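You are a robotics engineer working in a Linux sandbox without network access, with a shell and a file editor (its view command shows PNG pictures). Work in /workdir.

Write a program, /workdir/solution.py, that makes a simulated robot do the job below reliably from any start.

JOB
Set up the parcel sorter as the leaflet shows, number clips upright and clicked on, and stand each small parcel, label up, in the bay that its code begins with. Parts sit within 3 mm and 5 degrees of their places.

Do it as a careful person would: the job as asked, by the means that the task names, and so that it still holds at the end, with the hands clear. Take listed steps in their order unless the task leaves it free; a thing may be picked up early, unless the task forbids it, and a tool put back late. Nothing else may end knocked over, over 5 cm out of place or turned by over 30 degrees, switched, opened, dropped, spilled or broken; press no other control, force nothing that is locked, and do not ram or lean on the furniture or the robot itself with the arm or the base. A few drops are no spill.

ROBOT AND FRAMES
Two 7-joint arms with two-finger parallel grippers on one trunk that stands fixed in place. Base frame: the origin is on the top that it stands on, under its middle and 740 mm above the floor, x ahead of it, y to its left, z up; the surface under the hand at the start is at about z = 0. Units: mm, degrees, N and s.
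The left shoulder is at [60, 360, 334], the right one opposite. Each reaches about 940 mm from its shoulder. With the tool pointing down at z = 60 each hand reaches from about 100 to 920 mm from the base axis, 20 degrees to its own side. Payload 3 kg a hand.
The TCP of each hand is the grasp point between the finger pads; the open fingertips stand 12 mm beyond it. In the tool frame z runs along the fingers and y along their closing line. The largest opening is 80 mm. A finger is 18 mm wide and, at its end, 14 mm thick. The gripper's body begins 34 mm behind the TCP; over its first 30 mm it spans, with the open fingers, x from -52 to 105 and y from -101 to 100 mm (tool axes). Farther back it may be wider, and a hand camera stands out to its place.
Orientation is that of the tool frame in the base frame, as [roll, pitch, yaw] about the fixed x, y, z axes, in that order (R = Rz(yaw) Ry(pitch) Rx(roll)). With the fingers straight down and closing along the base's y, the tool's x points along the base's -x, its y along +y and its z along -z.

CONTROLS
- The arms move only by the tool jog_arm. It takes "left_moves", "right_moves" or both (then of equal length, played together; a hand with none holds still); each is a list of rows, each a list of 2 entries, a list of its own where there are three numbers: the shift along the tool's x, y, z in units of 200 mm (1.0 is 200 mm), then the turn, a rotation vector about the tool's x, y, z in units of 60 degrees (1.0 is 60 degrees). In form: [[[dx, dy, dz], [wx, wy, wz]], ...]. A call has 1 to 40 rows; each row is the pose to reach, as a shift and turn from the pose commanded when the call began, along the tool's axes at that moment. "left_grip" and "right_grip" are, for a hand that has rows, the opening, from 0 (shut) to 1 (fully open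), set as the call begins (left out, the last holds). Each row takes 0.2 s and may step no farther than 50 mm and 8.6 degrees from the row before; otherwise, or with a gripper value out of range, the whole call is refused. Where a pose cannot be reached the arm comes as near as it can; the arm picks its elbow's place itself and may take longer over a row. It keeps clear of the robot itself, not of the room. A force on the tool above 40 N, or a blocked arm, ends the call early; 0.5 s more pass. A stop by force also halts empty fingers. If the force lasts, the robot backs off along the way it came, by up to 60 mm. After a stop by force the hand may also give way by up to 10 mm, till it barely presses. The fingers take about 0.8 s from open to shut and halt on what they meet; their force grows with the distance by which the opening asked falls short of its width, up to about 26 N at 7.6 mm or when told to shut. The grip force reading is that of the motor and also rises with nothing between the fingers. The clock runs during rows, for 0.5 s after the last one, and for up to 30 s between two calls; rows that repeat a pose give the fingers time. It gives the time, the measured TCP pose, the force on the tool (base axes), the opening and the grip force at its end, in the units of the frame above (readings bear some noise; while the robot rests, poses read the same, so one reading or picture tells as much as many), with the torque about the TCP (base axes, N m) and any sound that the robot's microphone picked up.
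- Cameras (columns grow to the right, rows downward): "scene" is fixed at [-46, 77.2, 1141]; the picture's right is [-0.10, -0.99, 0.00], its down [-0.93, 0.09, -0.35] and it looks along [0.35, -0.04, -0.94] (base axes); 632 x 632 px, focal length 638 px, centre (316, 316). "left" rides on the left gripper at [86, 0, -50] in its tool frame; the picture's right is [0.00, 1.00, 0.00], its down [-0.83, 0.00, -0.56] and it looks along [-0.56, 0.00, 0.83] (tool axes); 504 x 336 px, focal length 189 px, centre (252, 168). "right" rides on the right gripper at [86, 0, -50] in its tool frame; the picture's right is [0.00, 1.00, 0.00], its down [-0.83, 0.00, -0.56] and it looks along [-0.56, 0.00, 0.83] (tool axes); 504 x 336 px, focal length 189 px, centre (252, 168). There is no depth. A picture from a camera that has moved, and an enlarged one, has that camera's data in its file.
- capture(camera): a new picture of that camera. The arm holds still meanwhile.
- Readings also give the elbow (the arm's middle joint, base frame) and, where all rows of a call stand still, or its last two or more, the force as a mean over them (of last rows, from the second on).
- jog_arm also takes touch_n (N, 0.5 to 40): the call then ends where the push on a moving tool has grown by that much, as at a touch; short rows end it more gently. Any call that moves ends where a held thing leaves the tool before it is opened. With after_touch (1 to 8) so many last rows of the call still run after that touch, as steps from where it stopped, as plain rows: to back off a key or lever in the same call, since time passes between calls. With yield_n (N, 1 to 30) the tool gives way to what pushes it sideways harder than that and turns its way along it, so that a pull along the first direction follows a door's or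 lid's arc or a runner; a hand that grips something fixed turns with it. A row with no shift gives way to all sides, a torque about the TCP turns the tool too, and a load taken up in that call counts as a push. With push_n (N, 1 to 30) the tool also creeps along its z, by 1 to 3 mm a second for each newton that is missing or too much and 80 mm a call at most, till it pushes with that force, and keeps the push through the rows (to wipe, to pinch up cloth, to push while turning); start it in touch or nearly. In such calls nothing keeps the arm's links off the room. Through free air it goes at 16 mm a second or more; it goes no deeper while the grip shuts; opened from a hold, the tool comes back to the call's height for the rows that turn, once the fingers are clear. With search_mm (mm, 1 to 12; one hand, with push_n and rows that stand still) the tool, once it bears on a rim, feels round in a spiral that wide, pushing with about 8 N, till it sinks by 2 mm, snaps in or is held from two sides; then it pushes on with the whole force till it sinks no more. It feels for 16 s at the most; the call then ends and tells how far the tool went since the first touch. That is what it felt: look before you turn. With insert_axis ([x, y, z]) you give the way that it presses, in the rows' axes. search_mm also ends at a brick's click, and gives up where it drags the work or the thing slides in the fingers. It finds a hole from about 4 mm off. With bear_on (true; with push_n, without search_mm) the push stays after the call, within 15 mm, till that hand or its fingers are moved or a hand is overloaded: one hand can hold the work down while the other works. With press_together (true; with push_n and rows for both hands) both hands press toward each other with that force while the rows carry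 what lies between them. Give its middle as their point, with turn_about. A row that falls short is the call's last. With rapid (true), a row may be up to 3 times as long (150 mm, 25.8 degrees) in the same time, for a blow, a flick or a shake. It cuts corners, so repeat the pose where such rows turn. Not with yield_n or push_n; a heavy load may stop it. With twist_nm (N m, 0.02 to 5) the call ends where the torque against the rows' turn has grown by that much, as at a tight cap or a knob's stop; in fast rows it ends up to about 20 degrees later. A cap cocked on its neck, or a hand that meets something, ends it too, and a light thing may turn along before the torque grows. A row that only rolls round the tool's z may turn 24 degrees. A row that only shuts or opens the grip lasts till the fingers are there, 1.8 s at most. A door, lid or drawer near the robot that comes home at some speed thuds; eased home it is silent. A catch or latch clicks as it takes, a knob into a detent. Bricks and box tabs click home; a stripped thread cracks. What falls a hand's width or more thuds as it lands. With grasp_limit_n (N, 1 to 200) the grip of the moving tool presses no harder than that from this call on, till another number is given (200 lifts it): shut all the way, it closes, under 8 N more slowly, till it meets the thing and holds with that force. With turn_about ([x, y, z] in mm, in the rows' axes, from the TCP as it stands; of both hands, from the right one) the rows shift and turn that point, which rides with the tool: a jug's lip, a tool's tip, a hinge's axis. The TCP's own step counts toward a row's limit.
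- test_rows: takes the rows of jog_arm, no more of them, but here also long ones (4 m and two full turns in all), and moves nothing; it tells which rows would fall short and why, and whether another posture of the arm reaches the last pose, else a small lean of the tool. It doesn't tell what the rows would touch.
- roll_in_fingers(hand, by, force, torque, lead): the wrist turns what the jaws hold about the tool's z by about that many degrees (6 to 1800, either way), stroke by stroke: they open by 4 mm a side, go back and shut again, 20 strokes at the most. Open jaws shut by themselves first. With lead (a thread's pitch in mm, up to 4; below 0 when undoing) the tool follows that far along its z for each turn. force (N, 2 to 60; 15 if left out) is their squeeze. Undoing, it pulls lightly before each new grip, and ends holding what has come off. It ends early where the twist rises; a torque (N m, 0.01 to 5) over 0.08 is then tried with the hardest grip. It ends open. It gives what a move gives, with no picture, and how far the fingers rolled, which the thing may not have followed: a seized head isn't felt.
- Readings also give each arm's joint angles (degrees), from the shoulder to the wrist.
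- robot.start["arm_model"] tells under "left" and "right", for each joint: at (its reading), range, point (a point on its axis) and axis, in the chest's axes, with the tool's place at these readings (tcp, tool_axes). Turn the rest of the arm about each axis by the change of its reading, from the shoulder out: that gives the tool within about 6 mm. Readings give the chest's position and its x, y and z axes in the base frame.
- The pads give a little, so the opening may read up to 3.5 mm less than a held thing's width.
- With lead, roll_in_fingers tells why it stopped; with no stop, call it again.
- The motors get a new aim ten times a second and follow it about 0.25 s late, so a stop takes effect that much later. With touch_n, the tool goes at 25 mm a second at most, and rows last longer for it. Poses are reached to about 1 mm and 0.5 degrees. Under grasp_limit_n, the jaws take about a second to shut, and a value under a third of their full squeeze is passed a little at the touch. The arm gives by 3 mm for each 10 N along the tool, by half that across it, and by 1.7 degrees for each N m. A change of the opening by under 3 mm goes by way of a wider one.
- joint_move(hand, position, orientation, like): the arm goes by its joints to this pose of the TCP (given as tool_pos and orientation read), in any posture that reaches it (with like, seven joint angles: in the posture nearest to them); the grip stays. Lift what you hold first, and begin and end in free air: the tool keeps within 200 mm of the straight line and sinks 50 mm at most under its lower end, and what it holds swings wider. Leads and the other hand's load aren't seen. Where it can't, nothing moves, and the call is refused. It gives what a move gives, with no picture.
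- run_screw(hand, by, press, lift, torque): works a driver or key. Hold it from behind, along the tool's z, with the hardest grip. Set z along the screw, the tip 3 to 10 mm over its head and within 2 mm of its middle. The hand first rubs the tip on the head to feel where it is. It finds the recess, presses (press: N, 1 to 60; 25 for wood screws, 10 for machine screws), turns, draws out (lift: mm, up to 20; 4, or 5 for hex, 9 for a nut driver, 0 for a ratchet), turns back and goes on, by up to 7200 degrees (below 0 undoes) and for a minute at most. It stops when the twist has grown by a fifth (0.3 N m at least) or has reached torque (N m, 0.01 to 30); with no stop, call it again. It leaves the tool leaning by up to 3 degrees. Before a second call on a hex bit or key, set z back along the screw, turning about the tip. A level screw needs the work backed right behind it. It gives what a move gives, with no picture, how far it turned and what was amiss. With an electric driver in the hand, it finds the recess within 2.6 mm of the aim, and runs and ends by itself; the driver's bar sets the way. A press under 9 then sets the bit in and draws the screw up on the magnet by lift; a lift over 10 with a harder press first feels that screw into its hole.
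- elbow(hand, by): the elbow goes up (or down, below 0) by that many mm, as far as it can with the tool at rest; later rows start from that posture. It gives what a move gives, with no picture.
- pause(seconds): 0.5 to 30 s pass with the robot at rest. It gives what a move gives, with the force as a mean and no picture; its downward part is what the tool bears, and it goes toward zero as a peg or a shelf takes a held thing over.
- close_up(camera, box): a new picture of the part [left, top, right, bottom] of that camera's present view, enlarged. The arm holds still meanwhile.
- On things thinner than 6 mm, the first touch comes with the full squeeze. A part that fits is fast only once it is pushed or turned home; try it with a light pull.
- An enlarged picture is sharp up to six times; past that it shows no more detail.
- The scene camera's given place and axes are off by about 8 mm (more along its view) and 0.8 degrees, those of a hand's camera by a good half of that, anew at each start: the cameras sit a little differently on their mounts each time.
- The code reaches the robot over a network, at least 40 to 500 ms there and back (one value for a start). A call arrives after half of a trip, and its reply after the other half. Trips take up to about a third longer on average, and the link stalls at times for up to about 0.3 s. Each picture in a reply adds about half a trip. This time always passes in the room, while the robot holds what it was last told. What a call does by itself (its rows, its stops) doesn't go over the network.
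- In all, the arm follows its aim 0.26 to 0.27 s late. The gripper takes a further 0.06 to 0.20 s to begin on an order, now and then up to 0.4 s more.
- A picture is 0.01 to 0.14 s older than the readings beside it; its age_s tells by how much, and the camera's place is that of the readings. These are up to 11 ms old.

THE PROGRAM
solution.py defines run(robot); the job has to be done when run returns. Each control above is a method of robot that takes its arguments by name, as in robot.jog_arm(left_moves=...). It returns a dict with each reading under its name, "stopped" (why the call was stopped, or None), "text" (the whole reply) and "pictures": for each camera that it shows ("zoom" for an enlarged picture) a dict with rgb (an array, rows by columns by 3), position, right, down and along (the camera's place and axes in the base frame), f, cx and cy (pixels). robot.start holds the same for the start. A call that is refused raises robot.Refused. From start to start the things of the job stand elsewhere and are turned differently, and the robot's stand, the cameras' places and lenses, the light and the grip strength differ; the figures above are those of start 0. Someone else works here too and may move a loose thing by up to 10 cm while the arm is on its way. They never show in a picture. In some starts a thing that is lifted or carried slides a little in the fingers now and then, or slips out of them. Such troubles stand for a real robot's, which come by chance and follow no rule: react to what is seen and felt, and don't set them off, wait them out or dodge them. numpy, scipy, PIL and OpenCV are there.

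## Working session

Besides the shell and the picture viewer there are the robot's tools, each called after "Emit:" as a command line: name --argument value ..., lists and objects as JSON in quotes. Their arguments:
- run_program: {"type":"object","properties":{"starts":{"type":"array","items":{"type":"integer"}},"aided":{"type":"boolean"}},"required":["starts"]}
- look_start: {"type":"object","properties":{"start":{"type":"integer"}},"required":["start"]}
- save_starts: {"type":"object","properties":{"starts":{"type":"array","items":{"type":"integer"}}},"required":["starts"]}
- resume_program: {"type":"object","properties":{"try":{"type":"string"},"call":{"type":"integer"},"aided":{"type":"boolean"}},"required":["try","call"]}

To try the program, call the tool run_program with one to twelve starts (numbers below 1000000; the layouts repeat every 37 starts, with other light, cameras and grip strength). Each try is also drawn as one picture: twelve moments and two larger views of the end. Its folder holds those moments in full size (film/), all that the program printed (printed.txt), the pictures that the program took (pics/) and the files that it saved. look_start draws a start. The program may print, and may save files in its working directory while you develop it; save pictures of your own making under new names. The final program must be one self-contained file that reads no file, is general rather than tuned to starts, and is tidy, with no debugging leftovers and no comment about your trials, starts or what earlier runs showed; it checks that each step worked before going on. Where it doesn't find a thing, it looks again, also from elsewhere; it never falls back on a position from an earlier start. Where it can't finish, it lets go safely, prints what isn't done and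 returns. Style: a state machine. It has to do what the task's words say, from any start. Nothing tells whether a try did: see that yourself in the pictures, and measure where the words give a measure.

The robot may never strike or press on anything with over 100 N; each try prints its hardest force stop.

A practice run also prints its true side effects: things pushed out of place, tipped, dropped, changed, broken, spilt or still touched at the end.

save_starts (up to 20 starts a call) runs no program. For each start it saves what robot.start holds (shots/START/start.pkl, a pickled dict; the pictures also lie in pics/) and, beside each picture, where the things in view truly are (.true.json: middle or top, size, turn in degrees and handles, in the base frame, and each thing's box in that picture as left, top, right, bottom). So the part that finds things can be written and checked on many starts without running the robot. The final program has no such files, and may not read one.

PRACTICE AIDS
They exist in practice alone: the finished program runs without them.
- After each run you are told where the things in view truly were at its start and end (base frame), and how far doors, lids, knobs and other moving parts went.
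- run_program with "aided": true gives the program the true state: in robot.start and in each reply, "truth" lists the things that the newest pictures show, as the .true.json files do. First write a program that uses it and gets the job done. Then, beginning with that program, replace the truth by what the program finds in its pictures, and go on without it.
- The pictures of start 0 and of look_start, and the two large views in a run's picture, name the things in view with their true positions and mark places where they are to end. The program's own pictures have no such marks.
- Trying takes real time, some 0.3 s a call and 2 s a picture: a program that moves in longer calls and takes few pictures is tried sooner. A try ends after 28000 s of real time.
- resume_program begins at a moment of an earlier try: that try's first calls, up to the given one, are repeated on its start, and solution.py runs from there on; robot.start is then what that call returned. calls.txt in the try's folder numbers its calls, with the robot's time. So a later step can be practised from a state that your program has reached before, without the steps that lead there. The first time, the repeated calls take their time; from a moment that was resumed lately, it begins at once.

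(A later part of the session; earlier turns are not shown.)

```bash
cd /workdir; cat src/f_edges.py; cat dev_log.py build.py tr.sh verdict.py dev_q.py; cat sim.py; cat data.py
```

```text
# ---------------------------------------------------------------------------- matching outlines to pictures

# Turns red, green and blue into brightness and two (magnified) measures of colour.
OPPONENT = np.array([[1, 1, 1], [4.2, -4.2, 0], [2.4, 2.4, -4.8]], np.float32).T


def contrast(inside, outside):
    """How two colours differ, whatever the exposure."""
    inside, outside = np.asarray(inside, np.float32), np.asarray(outside, np.float32)
    return (inside - outside) @ OPPONENT / ((inside + outside).sum(-1, keepdims=True) + 20)


def likeness(seen, expected):
    """1 where a contrast is as expected, 0 where there is none and -1 where it is reversed."""
    size = norm(expected, axis=-1)
    return (seen * expected).sum(-1) / (size * np.maximum(norm(seen, axis=-1), size / 2))


class Edges:
    """Samples of a thing's outlines, in named groups. Seen from outside, the inside is on an edge's left."""

    def __init__(self, play=0.6):
        self.play = play  # how far the real outlines may stray from these
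        self.rows, self.groups = np.zeros((0, 5, 3)), np.zeros(0, "U16")

    def line(self, group, a, b, normal, change, step, beyond=(0, 0, 0)):
        length = norm(b - a)
        count = max(1, round(length / step))
        rows = [(a + (b - a) * (k + 0.5) / count, (b - a) / length, normal, beyond, change) for k in range(count)]
        self.rows, self.groups = np.concatenate([self.rows, rows]), np.r_[self.groups, [group] * count]

    def outline(self, group, frame, polygon, change, step):
        """A closed outline in the frame's xy plane."""
        points = apply(frame, np.c_[polygon, np.zeros(len(polygon))])
        for a, b in zip(points, np.roll(points, -1, 0)):
            self.line(group, a, b, frame[:3, Z], change, step)

    def digit(self, group, frame, number, height, change):
        for polygon in DIGITS[number]:
            self.outline(group, frame, np.reshape(polygon, (-1, 2)) * height / 200, change, height / 5)

    def silhouette(self, group, size, rounding, change, step):
        """The rounded edges of a box; each counts only where its other face is turned away."""
        for normal, beyond in itertools.product(np.r_[np.eye(3), -np.eye(3)], repeat=2):
            along = np.cross(normal, beyond)
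            if along.any():
                a, b = ((normal + beyond + end * along) * (size / 2 - rounding) for end in (-1, 1))
                self.line(group, a, b, normal, change, step, beyond * rounding)

    def only(self, *groups, every=1):
        part, keep = Edges(self.play), np.isin(self.groups, groups)
        part.rows, part.groups = self.rows[keep][::every], self.groups[keep][::every]
        return part

    def facing(self, picture, at):
        """For the samples that face the camera: their indices, points and inward directions in the picture."""
        points, along, normal, beyond, _ = self.rows.transpose(1, 0, 2)
        sight = apply(inverse(at), picture.camera[:3, 3]) - points
        sight /= norm(sight, axis=1, keepdims=True)
        least = np.where(beyond.any(1), 0, 0.2)
        index = np.flatnonzero(((sight * normal).sum(1) > least) & ((sight * beyond).sum(1) <= 0))
        outward = np.cross(along, sight)
        points = points + outward * (norm(beyond, axis=1) / (norm(outward, axis=1) + 1e-9))[:, None]
        pixels = picture.project(apply(at, points[index]))
        tangent = picture.project(apply(at, points[index] + 0.1 * along[index])) - pixels
        return index, points[index], tangent[:, ::-1] * (1, -1) / (norm(tangent, axis=1, keepdims=True) + 1e-9)

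    def profiles(self, picture, at, reach, gap):
        """The contrast across each visible sample, at whole pixels up to reach on either side of it."""
        samples = self.facing(picture, at)
        index, points, inward = (column[picture.shows(apply(at, samples[1]))] for column in samples)
        steps = np.arange(-reach - gap, reach + gap + 1)
        colours = picture.colours(picture.project(apply(at, points))[:, None] + inward[:, None] * steps[:, None])
        return index, points, inward, contrast(colours[:, 2 * gap:], colours[:, :-2 * gap])

    def agreement(self, picture, at):
        """For each group that is mostly in view, how well the picture bears it out."""
        play, fine, gap = (int(np.clip(round(mm * picture.scale(at)), 1, 8)) for mm in (self.play, 0.5, 0.8))
        index, _, _, seen = self.profiles(picture, at, play, gap)
        scores = likeness(seen, self.rows[index, 4:])
        groups, facing = self.groups[index], self.groups[self.facing(picture, at)[0]]
        scores = np.where(groups == "digit", scores[:, play - fine:play + fine + 1].max(1), scores.max(1))
        return {group: scores[groups == group].mean() for group in np.unique(groups)
                if (groups == group).sum() > 0.3 * (facing == group).sum()}

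    def scan(self, picture, poses, shifts, gap, keep=3):
        """The poses that match best when each is tried at each shift; gap is the slack in mm."""
        found = []
        for at in poses:
            index, points, inward = self.facing(picture, at)
            if not len(index):
                continue
            pixels = picture.project(apply(at, points) + shifts[:, None])
            across = inward * gap * picture.scale(at)
            seen = contrast(picture.colours(pixels + across), picture.colours(pixels - across))
            scores = (likeness(seen, self.rows[index, 4].astype(np.float32)) * picture.clear(pixels)).mean(1)
            found.append((scores.max(), shifted(at, shifts[scores.argmax()])))
        chosen = []
        for _, at in sorted(found, key=lambda entry: -entry[0]):
            if len(chosen) < keep and all(max(difference(at, other)) > 20 for other in chosen):
                chosen.append(at)
        return chosen

    def align(self, pictures, place, spread, reach):
        """The numbers for which place(numbers, picture) lays the outlines on the pictures' edges.

        They are expected within spread of zero; edges are sought up to reach (mm) away.
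        """
        spread = np.asarray(spread, float)
        numbers = np.zeros(len(spread))
        for share in (1, 0.7, 0.45, 0.3, 0.15, 0.1):
            slopes, misses, weights, plays = [], [], [], []
            for picture in pictures:
                at = place(numbers, picture)
                span = max(2, int(np.ceil(reach * share * picture.scale(at))))
                index, points, inward, seen = self.profiles(picture, at, span + 1, 1 + (picture.scale(at) > 1.5))
                expected = self.rows[index, 4:]
                response = (seen * expected).sum(-1) / (expected ** 2).sum(-1)
                steps = np.arange(-span, span + 1)
                best = 1 + (response[:, 1:-1] * (1 - 0.5 * (steps / span) ** 2)).argmax(1)
                before, peak, after = (response[np.arange(len(best)), best + k] for k in (-1, 0, 1))
                vertex = (after - before) / np.maximum(2 * (2 * peak - before - after), 1e-6)
                misses.append(best - span - 1 + np.clip(vertex, -1, 1))
                weights.append(np.clip(peak * 4, 0, 1) ** 2)
                plays.append(np.full(len(index), max(0.6, span / 4)))
                nudged = np.array([place(numbers + step, picture) for step in np.eye(len(spread)) * 0.01])
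                moves = picture.project(apply(nudged, points)) - picture.project(apply(at, points))
                slopes.append((moves * inward).sum(-1).T / 0.01)
            slopes, misses, weights, plays = map(np.concatenate, (slopes, misses, weights, plays))
            step = np.zeros(len(spread))
            for slack in (4, 2, 1, 1):
                trust = weights / ((slack * plays) ** 2 + (misses - slopes @ step) ** 2)
                step = np.linalg.solve(slopes.T * trust @ slopes + np.diag(spread ** -2.0),
                                       slopes.T * trust @ misses - numbers / spread ** 2)
            numbers += step
        return numbers

    def settle(self, picture, at, reach, spread=(20, 20, 0.01, 0.01, 0.01, 20)):
        """A pose refined by a shift and a turn along the base's axes; by default it stays level."""
        def place(six, _=None):
            return shifted(twist(six) @ pose(rotation=at[:3, :3]), at[:3, 3])

        return place(self.align([picture], place, spread, reach))




import pickle,time,traceback
_run=run
def run(robot):
    np.set_printoptions(precision=1,suppress=True,linewidth=200)
    out=open('trace.txt','w'); pics=[]; S=dict(n=0,t=0,truth=None); worlds=[]; keys=set()
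    def say(*a): print(*a,file=out,flush=True)
    globals()['print']=lambda *a,file=None,flush=False:(__import__('builtins').print(*a,file=file,flush=flush),file or say('PRINT',*a))
    class Spy:
        Refused=robot.Refused; start=robot.start
        def __getattr__(s,n):
            def f(**k):
                S['n']+=1
                try: r=getattr(robot,n)(**k)
                except robot.Refused as e: say('  #%d %s REFUSED %s'%(S['n'],n,str(e)[:90]),k.get('hand'),np.round(k.get('like',0)),[h.joints.round() for h in job.hands]); raise
                S['t']=r.get('t',S['t'])

                if n in('capture','close_up'):
                    h=[x for x in job.hands if x.name==k['camera']][0]
                    d=dict(list(r['pictures'].values())[0]); d['rgb']=cv2.imencode('.png',d['rgb'])[1]
                    d.update(hand=h.name,tool=h.tool,truth=r.get('truth'),width=h.width,mount=h.mount,balance=h.balance,held=h.held,part=str(h.part),call=S['n']); pics.append(d); S['truth']=r.get('truth')
                    say('  #%d pic%d %s'%(S['n'],len(pics)-1,n))
                elif n!='test_rows':
                    h=k.get('hand') or('left' if 'left_moves' in k else 'right')
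                    say('  #%d t%.0f %s %s'%(S['n'],S['t'],n[:5],h[0]),np.array(r[h+'_tool_pos']),'w',r[h+'_width'],'F',np.array(r[h+'_ft_force']),'M',(np.array(r[h+'_moment'])*100).round().astype(int),{a:b for a,b in k.items() if a not in('hand','position','orientation','like') and 'moves' not in a} or '',(r['stopped'] or '')[:110],r.get('heard') or '',np.array(r[h+'_joint angles']).round().astype(int) if n=='joint_move' or r['stopped'] else '',*(('UNLIKE',np.round(k['like'])) if 'like' in k and np.abs(np.subtract(k['like'],r[h+'_joint angles'])).max()>10 else ()))
                return r
            return f
    job=Job(Spy())
    def show(v):
        if isinstance(v,np.ndarray) and v.shape==(4,4): return 'P%s%s'%(v[:3,3],Rotation.from_matrix(v[:3,:3]).as_euler('xyz',degrees=True))
        if isinstance(v,Transfer): return 'T(%s %s grasp %s cost %.1f pick %.1f open %.0f put %.1f open %.0f goal %s)'%(v.part,v.pick.hand.name,v.grasp and show(v.grasp.tool),v.cost,v.pick.cost,v.pick.opening,v.put.cost,v.put.opening,show(v.goal))
        if isinstance(v,Hand): return v.name
        if isinstance(v,(Part,float,int,str,bool,np.bool_)) or v is None: return str(v)
        return ''
    def wrap(o,n):
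        f=getattr(o,n)
        def g(*a,**k):
            t=time.process_time(); n0=S['n']
            try: r=f(*a,**k)
            except Setback as e:
                say(n,'SETBACK',e); raise
            say(n,*[show(x) for x in a],'->',show(r),'cpu%.1f'%(time.process_time()-t))
            if n in('confirm','held_pose') and S['truth'] and S['n']>n0:
                part=a[1] if n=='confirm' else a[0].part
                p=part.pose if n=='confirm' else a[0].tool@r
                t=min(S['truth'],key=lambda t:norm(t['centre']-p[:3,3]) if 'centre' in t else 1e9); say('    truth',t['name'],t['centre'],t.get('yaw'),t.get('tilt'),'err',p[:3,3]-t['centre'],*(('TRUE slide',(inverse(a[0].tool)@np.r_[t['centre'],1])[:3]-a[0].held[:3,3],'seen',untwist(r@inverse(a[1]))) if n=='held_pose' else ('off place',(inverse(part.places(job.world.tray,0)[0])@np.r_[t['centre'],1])[:3])))
            if n=='calibrate' or n=='survey' and not worlds:
                W=job.world; say('    tray',show(W.tray),'leaflet',show(W.leaflet),*[untwist(h.mount) for h in job.hands])
                if n=='survey': say('    '+'; '.join('%s %s'%(p,'?' if p.pose is None else np.r_[p.pose[:3,3],yaw_of(p.pose)].round()) for p in W.parts)); worlds.append((W.tray,W.leaflet,[p.pose for p in W.parts]))
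            return r
        setattr(o,n,g)
    for o,names in((job.eyes,'find_tray calibrate find_leaflet survey confirm held_pose find_again measure examine'),(job.planner,'plan'),(job.skills,'take put push set_down'),(job.planner,'clear_away')):
        for n in names.split():
            if hasattr(o,n): wrap(o,n)
    ww=winding_way
    def logged(*a):
        t=time.process_time(); r=ww(*a); say('WINDING',r and len(r),a[0].round(),a[1].round(),'cpu%.1f'%(time.process_time()-t)); return r
    globals()['winding_way']=logged
    try: job.run()
    except Exception: say(traceback.format_exc()); print(traceback.format_exc())
    print('calls',S['n'],'pics',len(pics),'t',S['t'])
    pickle.dump(dict(pics=pics,worlds=worlds,start={k:v for k,v in robot.start.items() if k!='pictures'}),open('log.pkl','wb'))
import glob,sys
src=''.join(open(f).read() for f in sorted(glob.glob('/workdir/src/[a-y]_*.py')))
extra=''.join(open(f).read() for f in sys.argv[1:])
open('/workdir/core.py','w').write(src)
open('/workdir/solution.py','w').write((src+extra).rstrip()+'\n')
#!/bin/bash
# tr.sh RUN pattern before after [max]
grep -v "NEW KEYS" runs/$1*/trace.txt | grep -n -m${5:-1} -B$3 -A$4 -E "$2" | cut -c1-${W:-190}
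"""reads the pasted 'truly at the end' is not available in files; summarises traces instead"""
import sys,glob,re
for d in sorted(glob.glob('/workdir/runs/%s*'%sys.argv[1])):
    T=open(d+'/trace.txt').read()
    print(d.split('/')[-1],'L%d'%(int(d.split('start')[-1])%37),'refused',T.count('REFUSED'),'unlike',T.count('UNLIKE'),'winding',re.findall(r'WINDING (\S+).*cpu(\S+)',T),'cpu',sum(map(float,re.findall(r'^plan.*cpu([\d.]+)',T,re.M))))


import pickle
def quick(job,k):
    W=job.world; W.tray,W.leaflet,P=pickle.load(open('/workdir/layouts.pkl','rb'))[k]; W.surveyed=True
    for p,a in zip(W.parts,P): p.pose=a
    job.raise_hands()
def truth(hand,part):
    T=hand.robot.capture(camera=hand.name)['truth']
    t=min((t for t in T if ('clip' in t['name'])==(part.kind=='clip') and ('divider' in t['name'])==part.is_divider),key=lambda t:norm(t['centre']-part.pose[:3,3]))
    part.pose=flat(*t['centre'],t['yaw']); return t['centre'],t['yaw'],t.get('tilt')
import os; os.environ['OMP_NUM_THREADS']=os.environ['OPENBLAS_NUM_THREADS']='1'
from data import *
import sys,time,multiprocessing as mp
L=pickle.load(open('layouts.pkl','rb')); D=load('016_start125'); D=dict(start=D['start'])
def mkjob(k): return jobof(dict(D,worlds=[L[k]]))
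def one(k):
    job=mkjob(k); W=job.world; P=job.planner; out=[]; t0=time.time(); n=0
    for p in W.parts: p.done=p.pose is None
    while n<40:
        todo=[p for p in W.parts if not p.done]
        if not todo: break
        todo=[p for p in todo if p.step==todo[0].step]; n+=1
        part=next((p for p in todo if not P.shut_in(p,todo)),None)
        part=part or todo[0]; shut=P.shut_in(part,[p for p in W.parts if not p.done]); T=shut and P.clear_away(shut[0])
        if T: out.append('shut')
        else: T=P.plan(part)
        nm=lambda p:'%s%d(%d,%d)'%(p.kind[0].upper(),p.number,*p.pose[:2,3])
        if T is None: out.append('FAIL '+nm(part)); part.done=True; part.pose=part.places(W.tray)[0]; continue
        if T.cost>9 or not T.final or T.give: out.append('%s%s %s%.0f+%.0f%s'%(nm(T.part),'' if T.final else ('push' if T.grasp is None else '' if T.grasp.exact else '~')+'>(%d,%d)'%tuple(T.goal[:2,3]),T.pick.hand.name[0],T.pick.cost,T.put.cost,' g%d'%T.give if T.give else ''))
        T.part.pose=T.goal; T.part.done=T.final
        if T.give: W.leaflet=W.leaflet@flat(T.give-8,0,0)
    return '%d [%ds] '%(k,time.time()-t0)+'; '.join(out)
if __name__=='__main__':
    with mp.Pool(2) as pool:
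        for r in pool.imap(one,[int(a) for a in sys.argv[1:]] or range(37)): print(r,flush=True)
from core import *
import pickle,glob,types
np.set_printoptions(precision=2,suppress=True,linewidth=170)
def runs(pat='runs/012_*'): 
    for d in sorted(glob.glob(pat)): yield d,pickle.load(open(d+'/log.pkl','rb'))
def named(D,n): return [t for t in D['truth'] if t['name']==n]
def tpose(t): return flat(*t['centre'],t['yaw'])
def rect(pic,T,w,h,k):
    g=np.stack(np.meshgrid(np.arange(-w/2,w/2,k),-np.arange(-h/2,h/2,k),[0]),-1)[:,:,0]
    uv=pic.project(g@T[:3,:3].T+T[:3,3]).astype(np.float32); return cv2.remap(pic.rgb,uv[...,0],uv[...,1],cv2.INTER_CUBIC)
def mk(p,mount=np.eye(4),bal=(1,1,1)):
    f=apply(p['tool'],finger_points(p['width'])); return Picture(p,types.SimpleNamespace(mount=mount,balance=bal),(f[::2],f[1::2]))
def draw(pic,E,at,col=(255,0,255),im=None):
    im=np.clip(pic.rgb*(.6+.4*pic.free[...,None]),0,255).astype(np.uint8).copy() if im is None else im
    for u,v in pic.project(apply(at,E.facing(pic,at)[1])):
        if 0<=u<im.shape[1]-1 and 0<=v<im.shape[0]-1: im[int(v+.5),int(u+.5)]=col
    return im
def load(run):
    d=glob.glob('/workdir/runs/*'+run)[-1] if not run.startswith('runs') else run
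    return pickle.load(open(d+'/log.pkl','rb'))
def pic(D,i):
    q=dict(D['pics'][i]); q['rgb']=cv2.imdecode(q['rgb'],1); p=mk(q,q['mount'],q['balance']); p.q=q; return p
class Fake:
    def __init__(s,D):
        s.start=dict(D['start']); s.start['pictures']=pickle.load(open('/workdir/shots/0/start.pkl','rb'))['pictures']
        z=pickle.load(open('/workdir/shots/0/start.pkl','rb'))
        for k in z:
            if k.startswith(('left_','right_')): s.start[k]=z[k]
def jobof(D,w=0):
    job=Job(Fake(D)); W=job.world; W.tray,W.leaflet,P=D['worlds'][w]; W.surveyed=True
    for p,a in zip(W.parts,P): p.pose=a
    return job
```

```bash
cd /workdir; python build.py dev_log.py; ls runs | tail -12; for r in 141 142 146; do echo == $r; grep -h REFUSED runs/024_start$r/trace.txt | sed -E 's/#[0-9]+ //' | cut -c1-112 | sort | uniq -c | sort -rn | head -5; done; grep -h REFUSED runs/025*/trace.txt runs/026*/trace.txt | cut -c1-260 | head
```

```text
020_start134
021_start111
021_start113
021_start127
022_start111
023_start129
024_start129
024_start141
024_start142
024_start146
025_start141
026_start129
== 141
     10   joint_move REFUSED it found no way there; nothing moved left [  35.   33.   46.  116.    3.   44. -101.] [arra
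      7   joint_move REFUSED it found no way there; nothing moved left [  19.   61.   61.  123. -129.   12. -149.] [arra
      4   joint_move REFUSED it found no way there; nothing moved right [ 140.    5.  -55.  166. -160.  -27.    1.] [arr
      4   joint_move REFUSED it found no way there; nothing moved left [ 62.  31.   8. 108.  52.  71.  43.] [array([ 59.
      4   joint_move REFUSED it found no way there; nothing moved left [ 48.  29.  29. 114.  24.  52.  57.] [array([ 48.
== 142
     16   joint_move REFUSED it found no way there; nothing moved right [ 69.  29.  15. 120.  13.  23. -65.] [array([-97
     10   joint_move REFUSED it found no way there; nothing moved right [ 64.  30.  19. 119.  10.  28. -79.] [array([-97
      9   joint_move REFUSED it found no way there; nothing moved right [ 78.  30.   4. 118.  12.  18. -35.] [array([-97
      9   joint_move REFUSED it found no way there; nothing moved left [-60. -45.  -0. 135.  -0.  90.  -0.] [array([-69.
      8   joint_move REFUSED it found no way there; nothing moved right [ 72.  29.   9. 126.   0.   0. -11.] [array([-60
== 146
     24   joint_move REFUSED it found no way there; nothing moved left [  55.   40.   19.  115.  -10.   -6. -193.] [arra
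     22   joint_move REFUSED it found no way there; nothing moved right [ -39.    6.   -3.  161. -153.  -25. -159.] [arr
     22   joint_move REFUSED it found no way there; nothing moved right [ -39.    6.   -3.  161. -153.  -25.   21.] [arr
     18   joint_move REFUSED it found no way there; nothing moved left [  65.   37.   11.  105.   -5.   24. -193.] [arra
     13   joint_move REFUSED it found no way there; nothing moved right [ -97.    8.   61.  169.  135.  -10. -177.] [arrgrep: runs/025*/trace.txt: No such file or directory
grep: runs/026*/trace.txt: No such file or directory
```

```bash
cd /workdir; for r in 141 142 146; do echo == $r; grep -E "^(plan|clear_away|PRINT|WINDING)" runs/024_start$r/trace.txt | sed -E 's/grasp P\[[^]]*\]\[[^]]*\]//' | cut -c1-170 | awk 'NR>5' | head -70; done
```

```text
== 141
plan short divider 3 -> T(short divider 3 right  cost 4.4 pick 4.0 open 23 put 0.4 open 13 goal P[261.    2.8  23.8][-0.   0.  -0.1]) cpu1.0
WINDING 3 [  66.   57.    7.   63.    9.   66. -113.] [-60. -45.   0. 135.   0.  90.   0.] cpu0.9
plan short divider 4 -> T(short divider 4 left  cost 7.9 pick 7.3 open 23 put 0.6 open 13 goal P[ 260.9 -102.2   23.8][  0.   -0.  179.9]) cpu1.1
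plan long divider -> T(long divider right  cost 2.7 pick 2.6 open 23 put 0.1 open 13 goal P[261.1  55.3  23.8][ 0.   0.  89.9]) cpu0.1
plan clip 1 -> T(clip 1 left  cost 7.7 pick 3.5 open 49 put 0.0 open 39 goal P[420. 160.  10.][ 0.  0. 45.]) cpu0.5
plan clip 1 -> T(clip 1 right  cost 2.5 pick 2.5 open 35 put 0.0 open 25 goal P[338.4 188.2  52. ][ -0.   -0.  -90.1]) cpu0.4
plan clip 2 -> T(clip 2 right  cost 9.0 pick 8.8 open 20 put 0.2 open 25 goal P[338.3  83.2  52. ][ -0.   -0.  -90.1]) cpu0.5
WINDING 3 [ 64.  30.  -0. 113.   0.  37. -27.] [  26.   30.   48.  135.  -52.   17. -165.] cpu0.1
WINDING 4 [  25.   31.   49.  135.  -54.   18. -164.] [ 60.  22.  -1. 123. -10.  49. -23.] cpu0.2
plan clip 3 -> T(clip 3 right  cost 1.0 pick 0.0 open 35 put 1.0 open 25 goal P[338.2 -21.8  52. ][ -0.   -0.  -90.1]) cpu0.2
plan clip 4 -> T(clip 4 left  cost 7.6 pick 0.8 open 35 put 6.8 open 25 goal P[184.  188.4  52. ][ -0.   -0.  -90.1]) cpu2.2
PRINT Setback: clip 4 does not go into its place.
plan clip 4 -> T(clip 4 left  cost 7.2 pick 0.4 open 35 put 6.8 open 25 goal P[184.  188.4  52. ][ -0.   -0.  -90.1]) cpu1.5
plan clip 5 -> T(clip 5 left  cost 5.9 pick 3.0 open 35 put 2.9 open 25 goal P[183.9  83.4  52. ][ -0.   -0.  -90.1]) cpu1.4
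plan clip 6 -> T(clip 6 left  cost 2.6 pick 0.3 open 35 put 2.3 open 25 goal P[183.8 -21.6  52. ][ -0.   -0.  -90.1]) cpu1.6
plan parcel 1 -> T(parcel 1 right grasp None cost 10.3 pick 14.1 open 5 put 14.1 open 5 goal P[ 115.1 -227.9   31. ][   0.    -0.  -176.9]) cpu37.6
WINDING 5 [-60. -45.   0. 135.   0.  90.  -0.] [ 121.    4.  -11.  163. -153.  -26.  -39.] cpu7.8
PRINT Setback: parcel 1 is not where it was.
WINDING 4 [ 114.    4.   -4.  163. -154.  -26.  -37.] [ 88. -55.  -1. 159.  10.  95.  27.] cpu1.1
plan parcel 1 -> T(parcel 1 right grasp None cost 21.9 pick 10.3 open 5 put 10.3 open 5 goal P[  78.9 -233.4   31. ][   0.    -0.  -176.7]) cpu49.2
WINDING 4 [123. -23.  -3. 171.  -3.  77.  60.] [ 71. -64.   0. 162.   5. 103.  11.] cpu0.1
plan parcel 1 -> T(parcel 1 right grasp None cost 11.2 pick 16.9 open 5 put 16.9 open 5 goal P[ 132.8 -227.8   31. ][   0.    -0.  -175.3]) cpu53.5
WINDING 3 [ 70. -63.   1. 170.   5.  95.  10.] [ 81. -30.  49. 171.  16.  78. -19.] cpu0.2
WINDING 3 [ 69. -37.  57. 173.  19.  78. -30.] [ 47. -60.   1. 161.   7. 100.  17.] cpu0.2
plan parcel 1 -> T(parcel 1 left  cost 16.6 pick 10.1 open 71 put 0.3 open 61 goal P[520. 400.  31.][   0.    0. -135.]) cpu38.5
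WINDING 2 [ 34.  32.  46. 116.   2.  44. -99.] [  35.   33.   46.  116.    3.   44. -101.] cpu0.0
PRINT Setback: there is no clear way for the left arm.
plan parcel 1 -> T(parcel 1 left  cost 17.3 pick 10.3 open 71 put 0.9 open 61 goal P[520. 400.  31.][  0.   0. -90.]) cpu56.2
PRINT Setback: there is no clear way for the left arm.
plan parcel 2 -> T(parcel 2 left  cost 1.1 pick 0.5 open 67 put 0.6 open 57 goal P[297.6  55.3  41.8][ -0.   -0.  -90.1]) cpu0.1
plan parcel 3 -> T(parcel 3 left  cost 8.5 pick 8.0 open 66 put 0.5 open 56 goal P[296.5 -49.7  33.3][ -0.   -0.  -90.1]) cpu1.1
plan parcel 1 -> T(parcel 1 left  cost 16.9 pick 10.0 open 71 put 0.8 open 61 goal P[520. 400.  31.][  0.   0. -90.]) cpu64.3
WINDING 2 [ 48.  29.  29. 114.  23.  52.  56.] [ 47.  29.  30. 113.  26.  51.  61.] cpu0.0
PRINT Setback: there is no clear way for the left arm.
WINDING None [-97. -45.  -2. 135.  -2.  90.   2.] [-60. -45.   0. 135.   0.  90.   0.] cpu11.6
plan parcel 1 -> T(parcel 1 left  cost 19.5 pick 12.0 open 71 put 1.0 open 61 goal P[520. 400.  31.][  0.   0. -90.]) cpu66.2
PRINT Setback: there is no clear way for the left arm.
WINDING None [-97. -45.  -2. 135.  -2.  90.   2.] [-60. -45.   0. 135.   0.  90.   0.] cpu14.8
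plan parcel 1 -> T(parcel 1 left grasp None cost 6.2 pick 14.6 open 5 put 14.6 open 5 goal P[ 207.8 -221.9   31. ][   0.    -0.  -175.5]) cpu78.4
WINDING 3 [-60. -45.   0. 135.   0.  90.  -0.] [  19.   61.   61.  123. -129.   12. -149.] cpu0.2
PRINT Setback: there is no clear way for the left arm.
WINDING 5 [  22.   50.   55.  121. -124.   10. -137.] [-60. -45.  -0. 135.  -0.  90.  -0.] cpu0.8
plan parcel 1 -> T(parcel 1 left grasp None cost 6.2 pick 14.7 open 5 put 14.7 open 5 goal P[ 207.6 -221.6   31. ][   0.    -0.  -175.5]) cpu78.0
WINDING 3 [-60. -45.   0. 135.   0.  90.  -0.] [  18.   51.   63.  125. -119.    8.   29.] cpu0.1
PRINT Setback: the left arm does not reach parcel 1.
WINDING 3 [  17.   46.   64.  126. -110.    5.   24.] [-60. -45.  -0. 135.  -0.  90.  -0.] cpu0.3
plan parcel 1 -> T(parcel 1 right grasp None cost 6.6 pick 15.4 open 5 put 15.4 open 5 goal P[ 207.7 -221.5   31. ][   0.    -0.  -175.4]) cpu81.7
WINDING 4 [ 68. -62.  -0. 162.   3. 102.   8.] [ 140.    5.  -55.  166. -160.  -27.    1.] cpu0.8
WINDING 2 [ 120.    1.  -49.  167. -152.  -26.  -14.] [ 140.    5.  -55.  166. -160.  -27.    1.] cpu0.3
PRINT Setback: there is no clear way for the right arm.
WINDING 3 [ 120.    1.  -49.  167. -152.  -27.  -13.] [ 55. -66.  -1. 163.   8. 102.  25.] cpu1.5
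plan parcel 4 -> T(parcel 4 right  cost 1.4 pick 0.5 open 72 put 1.0 open 62 goal P[225.7 160.3  39.8][ -0.   -0.  -90.1]) cpu0.0
plan parcel 5 -> T(parcel 5 left  cost 6.3 pick 1.0 open 69 put 5.2 open 56 goal P[224.6  55.3  34.8][ -0.   -0.  -90.1]) cpu3.9
plan parcel 6 -> T(parcel 6 left grasp None cost -1.1 pick 5.6 open 5 put 5.6 open 5 goal P[ 333.3 -337.5   38. ][  0.    0.  -67.3]) cpu44.4
plan parcel 6 -> T(parcel 6 left  cost 3.1 pick 2.4 open 68 put 0.7 open 55 goal P[225.5 -49.7  43.8][ -0.   -0.  -90.1]) cpu0.3
WINDING 3 [-60. -45.  -0. 135.   0.  90.   0.] [73. 49. -1. 69.  1. 62.  5.] cpu0.1
WINDING 4 [71. 50.  2. 68. -1. 62.  6.] [-60. -45.  -0. 135.  -0.  90.  -0.] cpu0.4
plan parcel 2 -> T(parcel 2 left  cost 1.3 pick 0.1 open 61 put 1.2 open 54 goal P[297.6  55.3  41.8][ -0.   -0.  -90.1]) cpu0.1
PRINT Not done: parcel 1.
PRINT calls 1094 pics 171 t 1892.3
== 142
PRINT Setback: there is no clear way for the left arm.
clear_away parcel 6 -> T(parcel 6 left  cost 2.9 pick 0.4 open 68 put 0.0 open 58 goal P[600. 320.  38.][ 0.  0. 45.]) cpu6.2
plan short divider 4 -> T(parcel 6 left  cost 2.9 pick 0.4 open 68 put 0.0 open 58 goal P[600. 320.  38.][ 0.  0. 45.]) cpu6.4
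PRINT Setback: there is no clear way for the left arm.
clear_away parcel 6 -> T(parcel 6 right  cost 10.1 pick 4.7 open 68 put 0.2 open 58 goal P[ 500. -560.   38.][  0.   0. 135.]) cpu7.3
clear_away clip 4 -> T(clip 4 left  cost 9.6 pick 4.9 open 51 put 1.0 open 41 goal P[460. 200.  10.][  0.   0. -45.]) cpu1.6
clear_away parcel 5 -> T(parcel 5 left  cost 9.4 pick 3.1 open 69 put 1.3 open 59 goal P[160.  40.  29.][0. 0. 0.]) cpu8.8
clear_away parcel 1 -> T(parcel 1 right  cost 6.2 pick 1.7 open 71 put 0.2 open 61 goal P[ 440. -380.   31.][ 0.  0. 90.]) cpu2.9
plan short divider 4 -> T(parcel 1 right  cost 6.2 pick 1.7 open 71 put 0.2 open 61 goal P[ 440. -380.   31.][ 0.  0. 90.]) cpu21.1
clear_away parcel 6 -> T(parcel 6 right  cost 9.6 pick 4.2 open 68 put 0.2 open 58 goal P[ 500. -560.   38.][  0.   0. 135.]) cpu6.8
clear_away clip 4 -> T(clip 4 left  cost 9.6 pick 4.9 open 51 put 1.0 open 41 goal P[460. 200.  10.][  0.   0. -45.]) cpu1.1
clear_away parcel 5 -> T(parcel 5 left  cost 9.4 pick 3.1 open 69 put 1.3 open 59 goal P[160.  40.  29.][0. 0. 0.]) cpu10.9
plan short divider 4 -> T(short divider 4 right  cost 4.8 pick 2.5 open 23 put 2.3 open 13 goal P[ 310.6 -202.5   23.8][-0.   0.  -0.1]) cpu19.7
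plan long divider -> T(long divider right  cost 3.5 pick 3.4 open 32 put 0.0 open 13 goal P[310.8 -45.   23.8][ 0.   0.  89.9]) cpu0.2
plan clip 1 -> T(clip 1 right  cost 13.1 pick 5.4 open 47 put 0.6 open 37 goal P[460. 120.  10.][  0.   0. 180.]) cpu2.4
plan clip 1 -> T(clip 1 left  cost 2.6 pick 1.5 open 35 put 1.0 open 25 goal P[388.1  87.9  52. ][ -0.   -0.  -90.1]) cpu0.2
plan clip 2 -> T(clip 2 right  cost 3.4 pick 3.4 open 35 put 0.1 open 25 goal P[388.  -17.1  52. ][ -0.   -0.  -90.1]) cpu0.1
WINDING 4 [  6.  50.  72. 133. -67.  52. 102.] [ 50.  12.  -4. 142.   2.  25. -45.] cpu0.6
plan clip 3 -> T(clip 3 left  cost 1.5 pick 0.4 open 35 put 1.1 open 25 goal P[ 387.9 -122.1   52. ][ -0.   -0.  -90.1]) cpu0.1
plan clip 4 -> T(clip 4 left  cost 8.4 pick 4.5 open 51 put 0.0 open 41 goal P[480. 260.  10.][  0.   0. -45.]) cpu1.9
plan clip 4 -> T(clip 4 right  cost 1.9 pick 0.4 open 35 put 1.5 open 25 goal P[233.7  88.1  52. ][ -0.   -0.  -90.1]) cpu0.1
plan clip 5 -> T(clip 5 right  cost 12.7 pick 9.1 open 80 put 0.2 open 40 goal P[480. 260.  10.][0. 0. 0.]) cpu17.8
PRINT Setback: there is no clear way for the right arm.
WINDING 2 [-68. -40.  -1. 118.  -0. 102.   1.] [-60. -45.  -0. 135.  -0.  90.  -0.] cpu0.0
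plan clip 5 -> T(clip 5 right  cost 12.9 pick 9.7 open 80 put 0.1 open 40 goal P[480. 260.  10.][  0.   0. -45.]) cpu13.8
WINDING 2 [ 58.  31.  24. 119.   5.  28. -75.] [ 64.  30.  19. 119.  10.  28. -79.] cpu0.0
PRINT Setback: there is no clear way for the right arm.
plan clip 5 -> T(clip 5 right  cost 13.5 pick 10.1 open 50 put 0.3 open 40 goal P[480. 260.  10.][0. 0. 0.]) cpu85.3
PRINT Setback: there is no clear way for the right arm.
plan clip 6 -> T(clip 6 left  cost 2.0 pick 0.9 open 35 put 1.1 open 25 goal P[ 233.5 -121.9   52. ][ -0.   -0.  -90.1]) cpu0.1
plan clip 5 -> T(clip 5 right  cost 13.0 pick 9.9 open 80 put 0.0 open 38 goal P[500. 260.  10.][  0.   0. -45.]) cpu20.5
WINDING 2 [ 67.  29.  16. 121.  10.  23. -63.] [ 69.  29.  15. 120.  13.  23. -65.] cpu0.0
PRINT Setback: there is no clear way for the right arm.
plan clip 5 -> T(clip 5 right  cost 14.1 pick 10.6 open 48 put 0.5 open 38 goal P[500. 260.  10.][  0.   0. -45.]) cpu91.0
PRINT Setback: the right arm does not reach clip 5.
plan clip 5 -> T(clip 5 right  cost 14.5 pick 10.7 open 48 put 0.6 open 38 goal P[500. 260.  10.][  0.   0. -90.]) cpu95.6
PRINT Setback: the right arm does not reach clip 5.
plan clip 5 -> T(clip 5 right  cost 14.6 pick 10.9 open 80 put 0.6 open 41 goal P[500. 260.  10.][  0.   0. -45.]) cpu89.6
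WINDING 2 [ 68.  28.  10. 126.  -6.   2.  -6.] [ 72.  29.   9. 126.   0.   0. -11.] cpu0.0
PRINT Setback: there is no clear way for the right arm.
plan clip 5 -> T(clip 5 right  cost 14.9 pick 11.4 open 80 put 0.4 open 38 goal P[500. 260.  10.][  0.   0. -45.]) cpu79.6
PRINT Setback: the right arm does not reach clip 5.
plan parcel 1 -> T(parcel 1 right  cost 2.7 pick 1.5 open 71 put 1.2 open 61 goal P[346.4  60.   36.8][ -0.   -0.  -90.1]) cpu0.1
plan parcel 2 -> T(parcel 2 right  cost 7.9 pick 7.8 open 67 put 0.1 open 57 goal P[347.3 -45.   41.8][ -0.   -0.  -90.1]) cpu3.2
plan parcel 3 -> T(parcel 3 right  cost 5.3 pick 3.9 open 66 put 1.4 open 56 goal P[ 346.2 -150.    33.3][ -0.   -0.  -90.1]) cpu2.1
plan parcel 4 -> T(parcel 4 right  cost 2.7 pick 0.1 open 72 put 2.6 open 59 goal P[275.4  60.   39.8][ -0.   -0.  -90.1]) cpu0.1
plan parcel 5 -> T(parcel 5 left  cost 8.7 pick 4.3 open 69 put 4.4 open 56 goal P[274.3 -45.   34.8][ -0.   -0.  -90.1]) cpu9.4
WINDING 3 [ 21.  25.  60. 134. -57.  31.  65.] [  19.   11.   45.  135.  -18.   53. -193.] cpu0.8
plan parcel 6 -> T(parcel 6 left  cost 3.0 pick 1.2 open 68 put 1.8 open 55 goal P[ 275.2 -150.    43.8][ -0.   -0.  -90.1]) cpu0.5
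plan parcel 2 -> T(parcel 2 left  cost 1.0 pick 0.7 open 61 put 0.3 open 57 goal P[347.3 -45.   41.8][ -0.   -0.  -90.1]) cpu0.1
PRINT Not done: clip 5.
PRINT calls 1080 pics 140 t 2087.4
== 146
WINDING 4 [ -37.    5.   20.  157.    1.   12. -108.] [  50.   16.  -73.  154. -143.  -26. -147.] cpu0.9
plan clip 1 -> T(clip 1 left  cost 2.7 pick 1.6 open 35 put 1.1 open 25 goal P[ 387.8 -312.    52. ][  0.    0.  -89.9]) cpu0.1
plan clip 2 -> T(clip 2 right  cost 2.9 pick 0.7 open 35 put 2.2 open 25 goal P[ 388. -417.   52.][  0.    0.  -89.9]) cpu0.1
plan clip 3 -> T(clip 3 right  cost 1.8 pick 0.1 open 35 put 1.7 open 25 goal P[ 388.1 -522.    52. ][  0.    0.  -89.9]) cpu0.2
plan clip 4 -> T(clip 4 right  cost 18.6 pick 11.3 open 35 put 0.0 open 25 goal P[ 460. -160.   10.][  0.   0. 135.]) cpu43.4
PRINT Setback: there is no clear way for the right arm.
plan clip 4 -> T(clip 4 right  cost 19.2 pick 11.5 open 35 put 0.2 open 25 goal P[ 460. -160.   10.][  0.   0. 180.]) cpu49.2
plan clip 4 -> T(clip 4 left  cost 5.5 pick 2.7 open 35 put 2.8 open 25 goal P[ 233.4 -312.3   52. ][  0.    0.  -89.9]) cpu1.8
PRINT Setback: there is no clear way for the left arm.
plan clip 4 -> T(clip 4 left  cost 6.4 pick 4.4 open 35 put 1.9 open 25 goal P[ 233.4 -312.3   52. ][  0.    0.  -89.9]) cpu2.4
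WINDING 2 [  54.   38.   20.  116.  -12.   -4. -192.] [  55.   40.   19.  115.  -10.   -6. -193.] cpu0.0
WINDING 2 [  54.   38.   20.  116.  -14.   -5. -190.] [  55.   40.   19.  115.  -10.   -6. -193.] cpu0.0
PRINT Setback: there is no clear way for the left arm.
plan clip 5 -> T(clip 5 right  cost 10.3 pick 2.1 open 35 put 8.2 open 25 goal P[ 233.6 -417.3   52. ][  0.    0.  -89.9]) cpu3.2
PRINT Setback: there is no clear way for the right arm.
plan clip 5 -> T(clip 5 right  cost 10.7 pick 1.5 open 35 put 9.2 open 25 goal P[ 233.6 -417.3   52. ][  0.    0.  -89.9]) cpu2.3
PRINT Setback: there is no clear way for the right arm.
plan clip 5 -> T(clip 5 right  cost 13.9 pick 1.7 open 35 put 12.2 open 25 goal P[ 233.6 -417.3   52. ][  0.    0.  -89.9]) cpu30.0
PRINT Setback: there is no clear way for the right arm.
plan clip 6 -> T(clip 6 left  cost 11.7 pick 3.4 open 50 put 0.0 open 40 goal P[ 160. -120.   10.][ 0.  0. 45.]) cpu18.8
WINDING 3 [ 42.  52.   2.  74.  -2.  54. -60.] [ 77.  15.   1. 139.  -1.  26. -13.] cpu0.0
plan clip 6 -> T(clip 6 right  cost 6.7 pick 4.7 open 35 put 2.0 open 25 goal P[ 233.7 -522.3   52. ][  0.    0.  -89.9]) cpu2.4
plan clip 4 -> T(clip 4 left  cost 6.9 pick 1.4 open 35 put 5.5 open 25 goal P[ 233.4 -312.3   52. ][  0.    0.  -89.9]) cpu3.3
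PRINT Setback: there is no clear way for the left arm.
WINDING 2 [-22. -61.  -0. 116.  -0. 124.   1.] [-60. -45.   0. 135.   0.  90.   0.] cpu0.0
plan clip 4 -> T(clip 4 left  cost 6.7 pick 3.5 open 35 put 3.3 open 25 goal P[ 233.4 -312.3   52. ][  0.    0.  -89.9]) cpu2.5
WINDING 2 [ 72.  36.   3. 105.   7.  25. -27.] [ 74.  36.   2. 106.   7.  23. -21.] cpu0.0
PRINT Setback: there is no clear way for the left arm.
plan clip 4 -> T(clip 4 left  cost 9.1 pick 2.3 open 35 put 6.8 open 25 goal P[ 233.4 -312.3   52. ][  0.    0.  -89.9]) cpu3.1
PRINT Setback: there is no clear way for the left arm.
plan clip 5 -> T(clip 5 right  cost 15.1 pick 1.9 open 35 put 13.2 open 25 goal P[ 233.6 -417.3   52. ][  0.    0.  -89.9]) cpu29.3
PRINT Setback: there is no clear way for the right arm.
plan clip 5 -> T(clip 5 right  cost 16.6 pick 0.0 open 35 put 0.0 open 25 goal P[480. -40.  10.][0. 0. 0.]) cpu28.0
plan clip 5 -> T(clip 5 right  cost 14.5 pick 5.9 open 35 put 8.6 open 25 goal P[ 233.6 -417.3   52. ][  0.    0.  -89.9]) cpu34.0
plan clip 4 -> T(clip 4 right  cost 10.1 pick 1.2 open 35 put 8.9 open 25 goal P[ 233.4 -312.3   52. ][  0.    0.  -89.9]) cpu4.1
PRINT Setback: there is no clear way for the right arm.
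plan clip 4 -> T(clip 4 left  cost 10.8 pick 4.9 open 35 put 5.9 open 25 goal P[ 233.4 -312.3   52. ][  0.    0.  -89.9]) cpu3.0
WINDING 2 [  53.   38.   21.  116.  -12.   -4. -192.] [  55.   40.   19.  115.  -10.   -6. -193.] cpu0.0
WINDING 2 [  53.   38.   20.  115.  -14.   -4. -190.] [  55.   40.   19.  115.  -10.   -6. -193.] cpu0.0
PRINT Setback: there is no clear way for the left arm.
plan parcel 1 -> T(parcel 1 right  cost 6.7 pick 2.1 open 71 put 4.6 open 61 goal P[ 346.2 -340.1   36.8][  0.    0.  -89.9]) cpu3.7
plan parcel 2 -> T(parcel 2 right  cost 4.5 pick 1.7 open 67 put 2.9 open 57 goal P[ 347.3 -445.1   41.8][  0.    0.  -89.9]) cpu1.5
PRINT Setback: parcel 2 does not sit as it should.
plan parcel 2 -> T(parcel 2 right  cost 5.7 pick 4.6 open 67 put 1.1 open 57 goal P[ 347.3 -445.1   41.8][  0.    0.  -89.9]) cpu2.1
plan parcel 3 -> T(parcel 3 right  cost 8.9 pick 8.0 open 66 put 1.0 open 56 goal P[ 346.5 -550.1   33.3][  0.    0.  -89.9]) cpu3.4
plan parcel 4 -> T(parcel 4 right  cost 8.6 pick 0.1 open 72 put 0.0 open 62 goal P[520. -20.  34.][  0.   0. 180.]) cpu27.3
plan parcel 4 -> T(parcel 4 left  cost 6.5 pick 2.1 open 72 put 4.4 open 57 goal P[ 275.2 -340.2   39.8][  0.    0.  -89.9]) cpu5.2
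plan parcel 5 -> T(parcel 5 right  cost 12.3 pick 1.0 open 69 put 11.3 open 56 goal P[ 274.3 -445.2   34.8][  0.    0.  -89.9]) cpu107.7
WINDING 2 [-21. -60.  -0. 116.  -0. 125.   1.] [-60. -45.   0. 135.   0.  90.   0.] cpu0.0
WINDING 3 [ -44.   30.    2.  103.   -1.   47. -104.] [  53.   13.  -85.  158. -147.  -24. -153.] cpu0.4
plan parcel 6 -> T(parcel 6 right  cost 4.7 pick 2.2 open 68 put 2.5 open 58 goal P[ 275.5 -550.2   43.8][  0.    0.  -89.9]) cpu1.0
WINDING 3 [  52.   12.  -84.  158. -148.  -24. -151.] [-76.   7.  -2. 135.  21.  45.  57.] cpu0.6
plan parcel 2 -> T(parcel 2 right  cost 6.2 pick 4.8 open 61 put 1.5 open 57 goal P[ 347.3 -445.1   41.8][  0.    0.  -89.9]) cpu2.5
PRINT Not done: clip 4.
PRINT calls 1596 pics 191 t 2364.5
```

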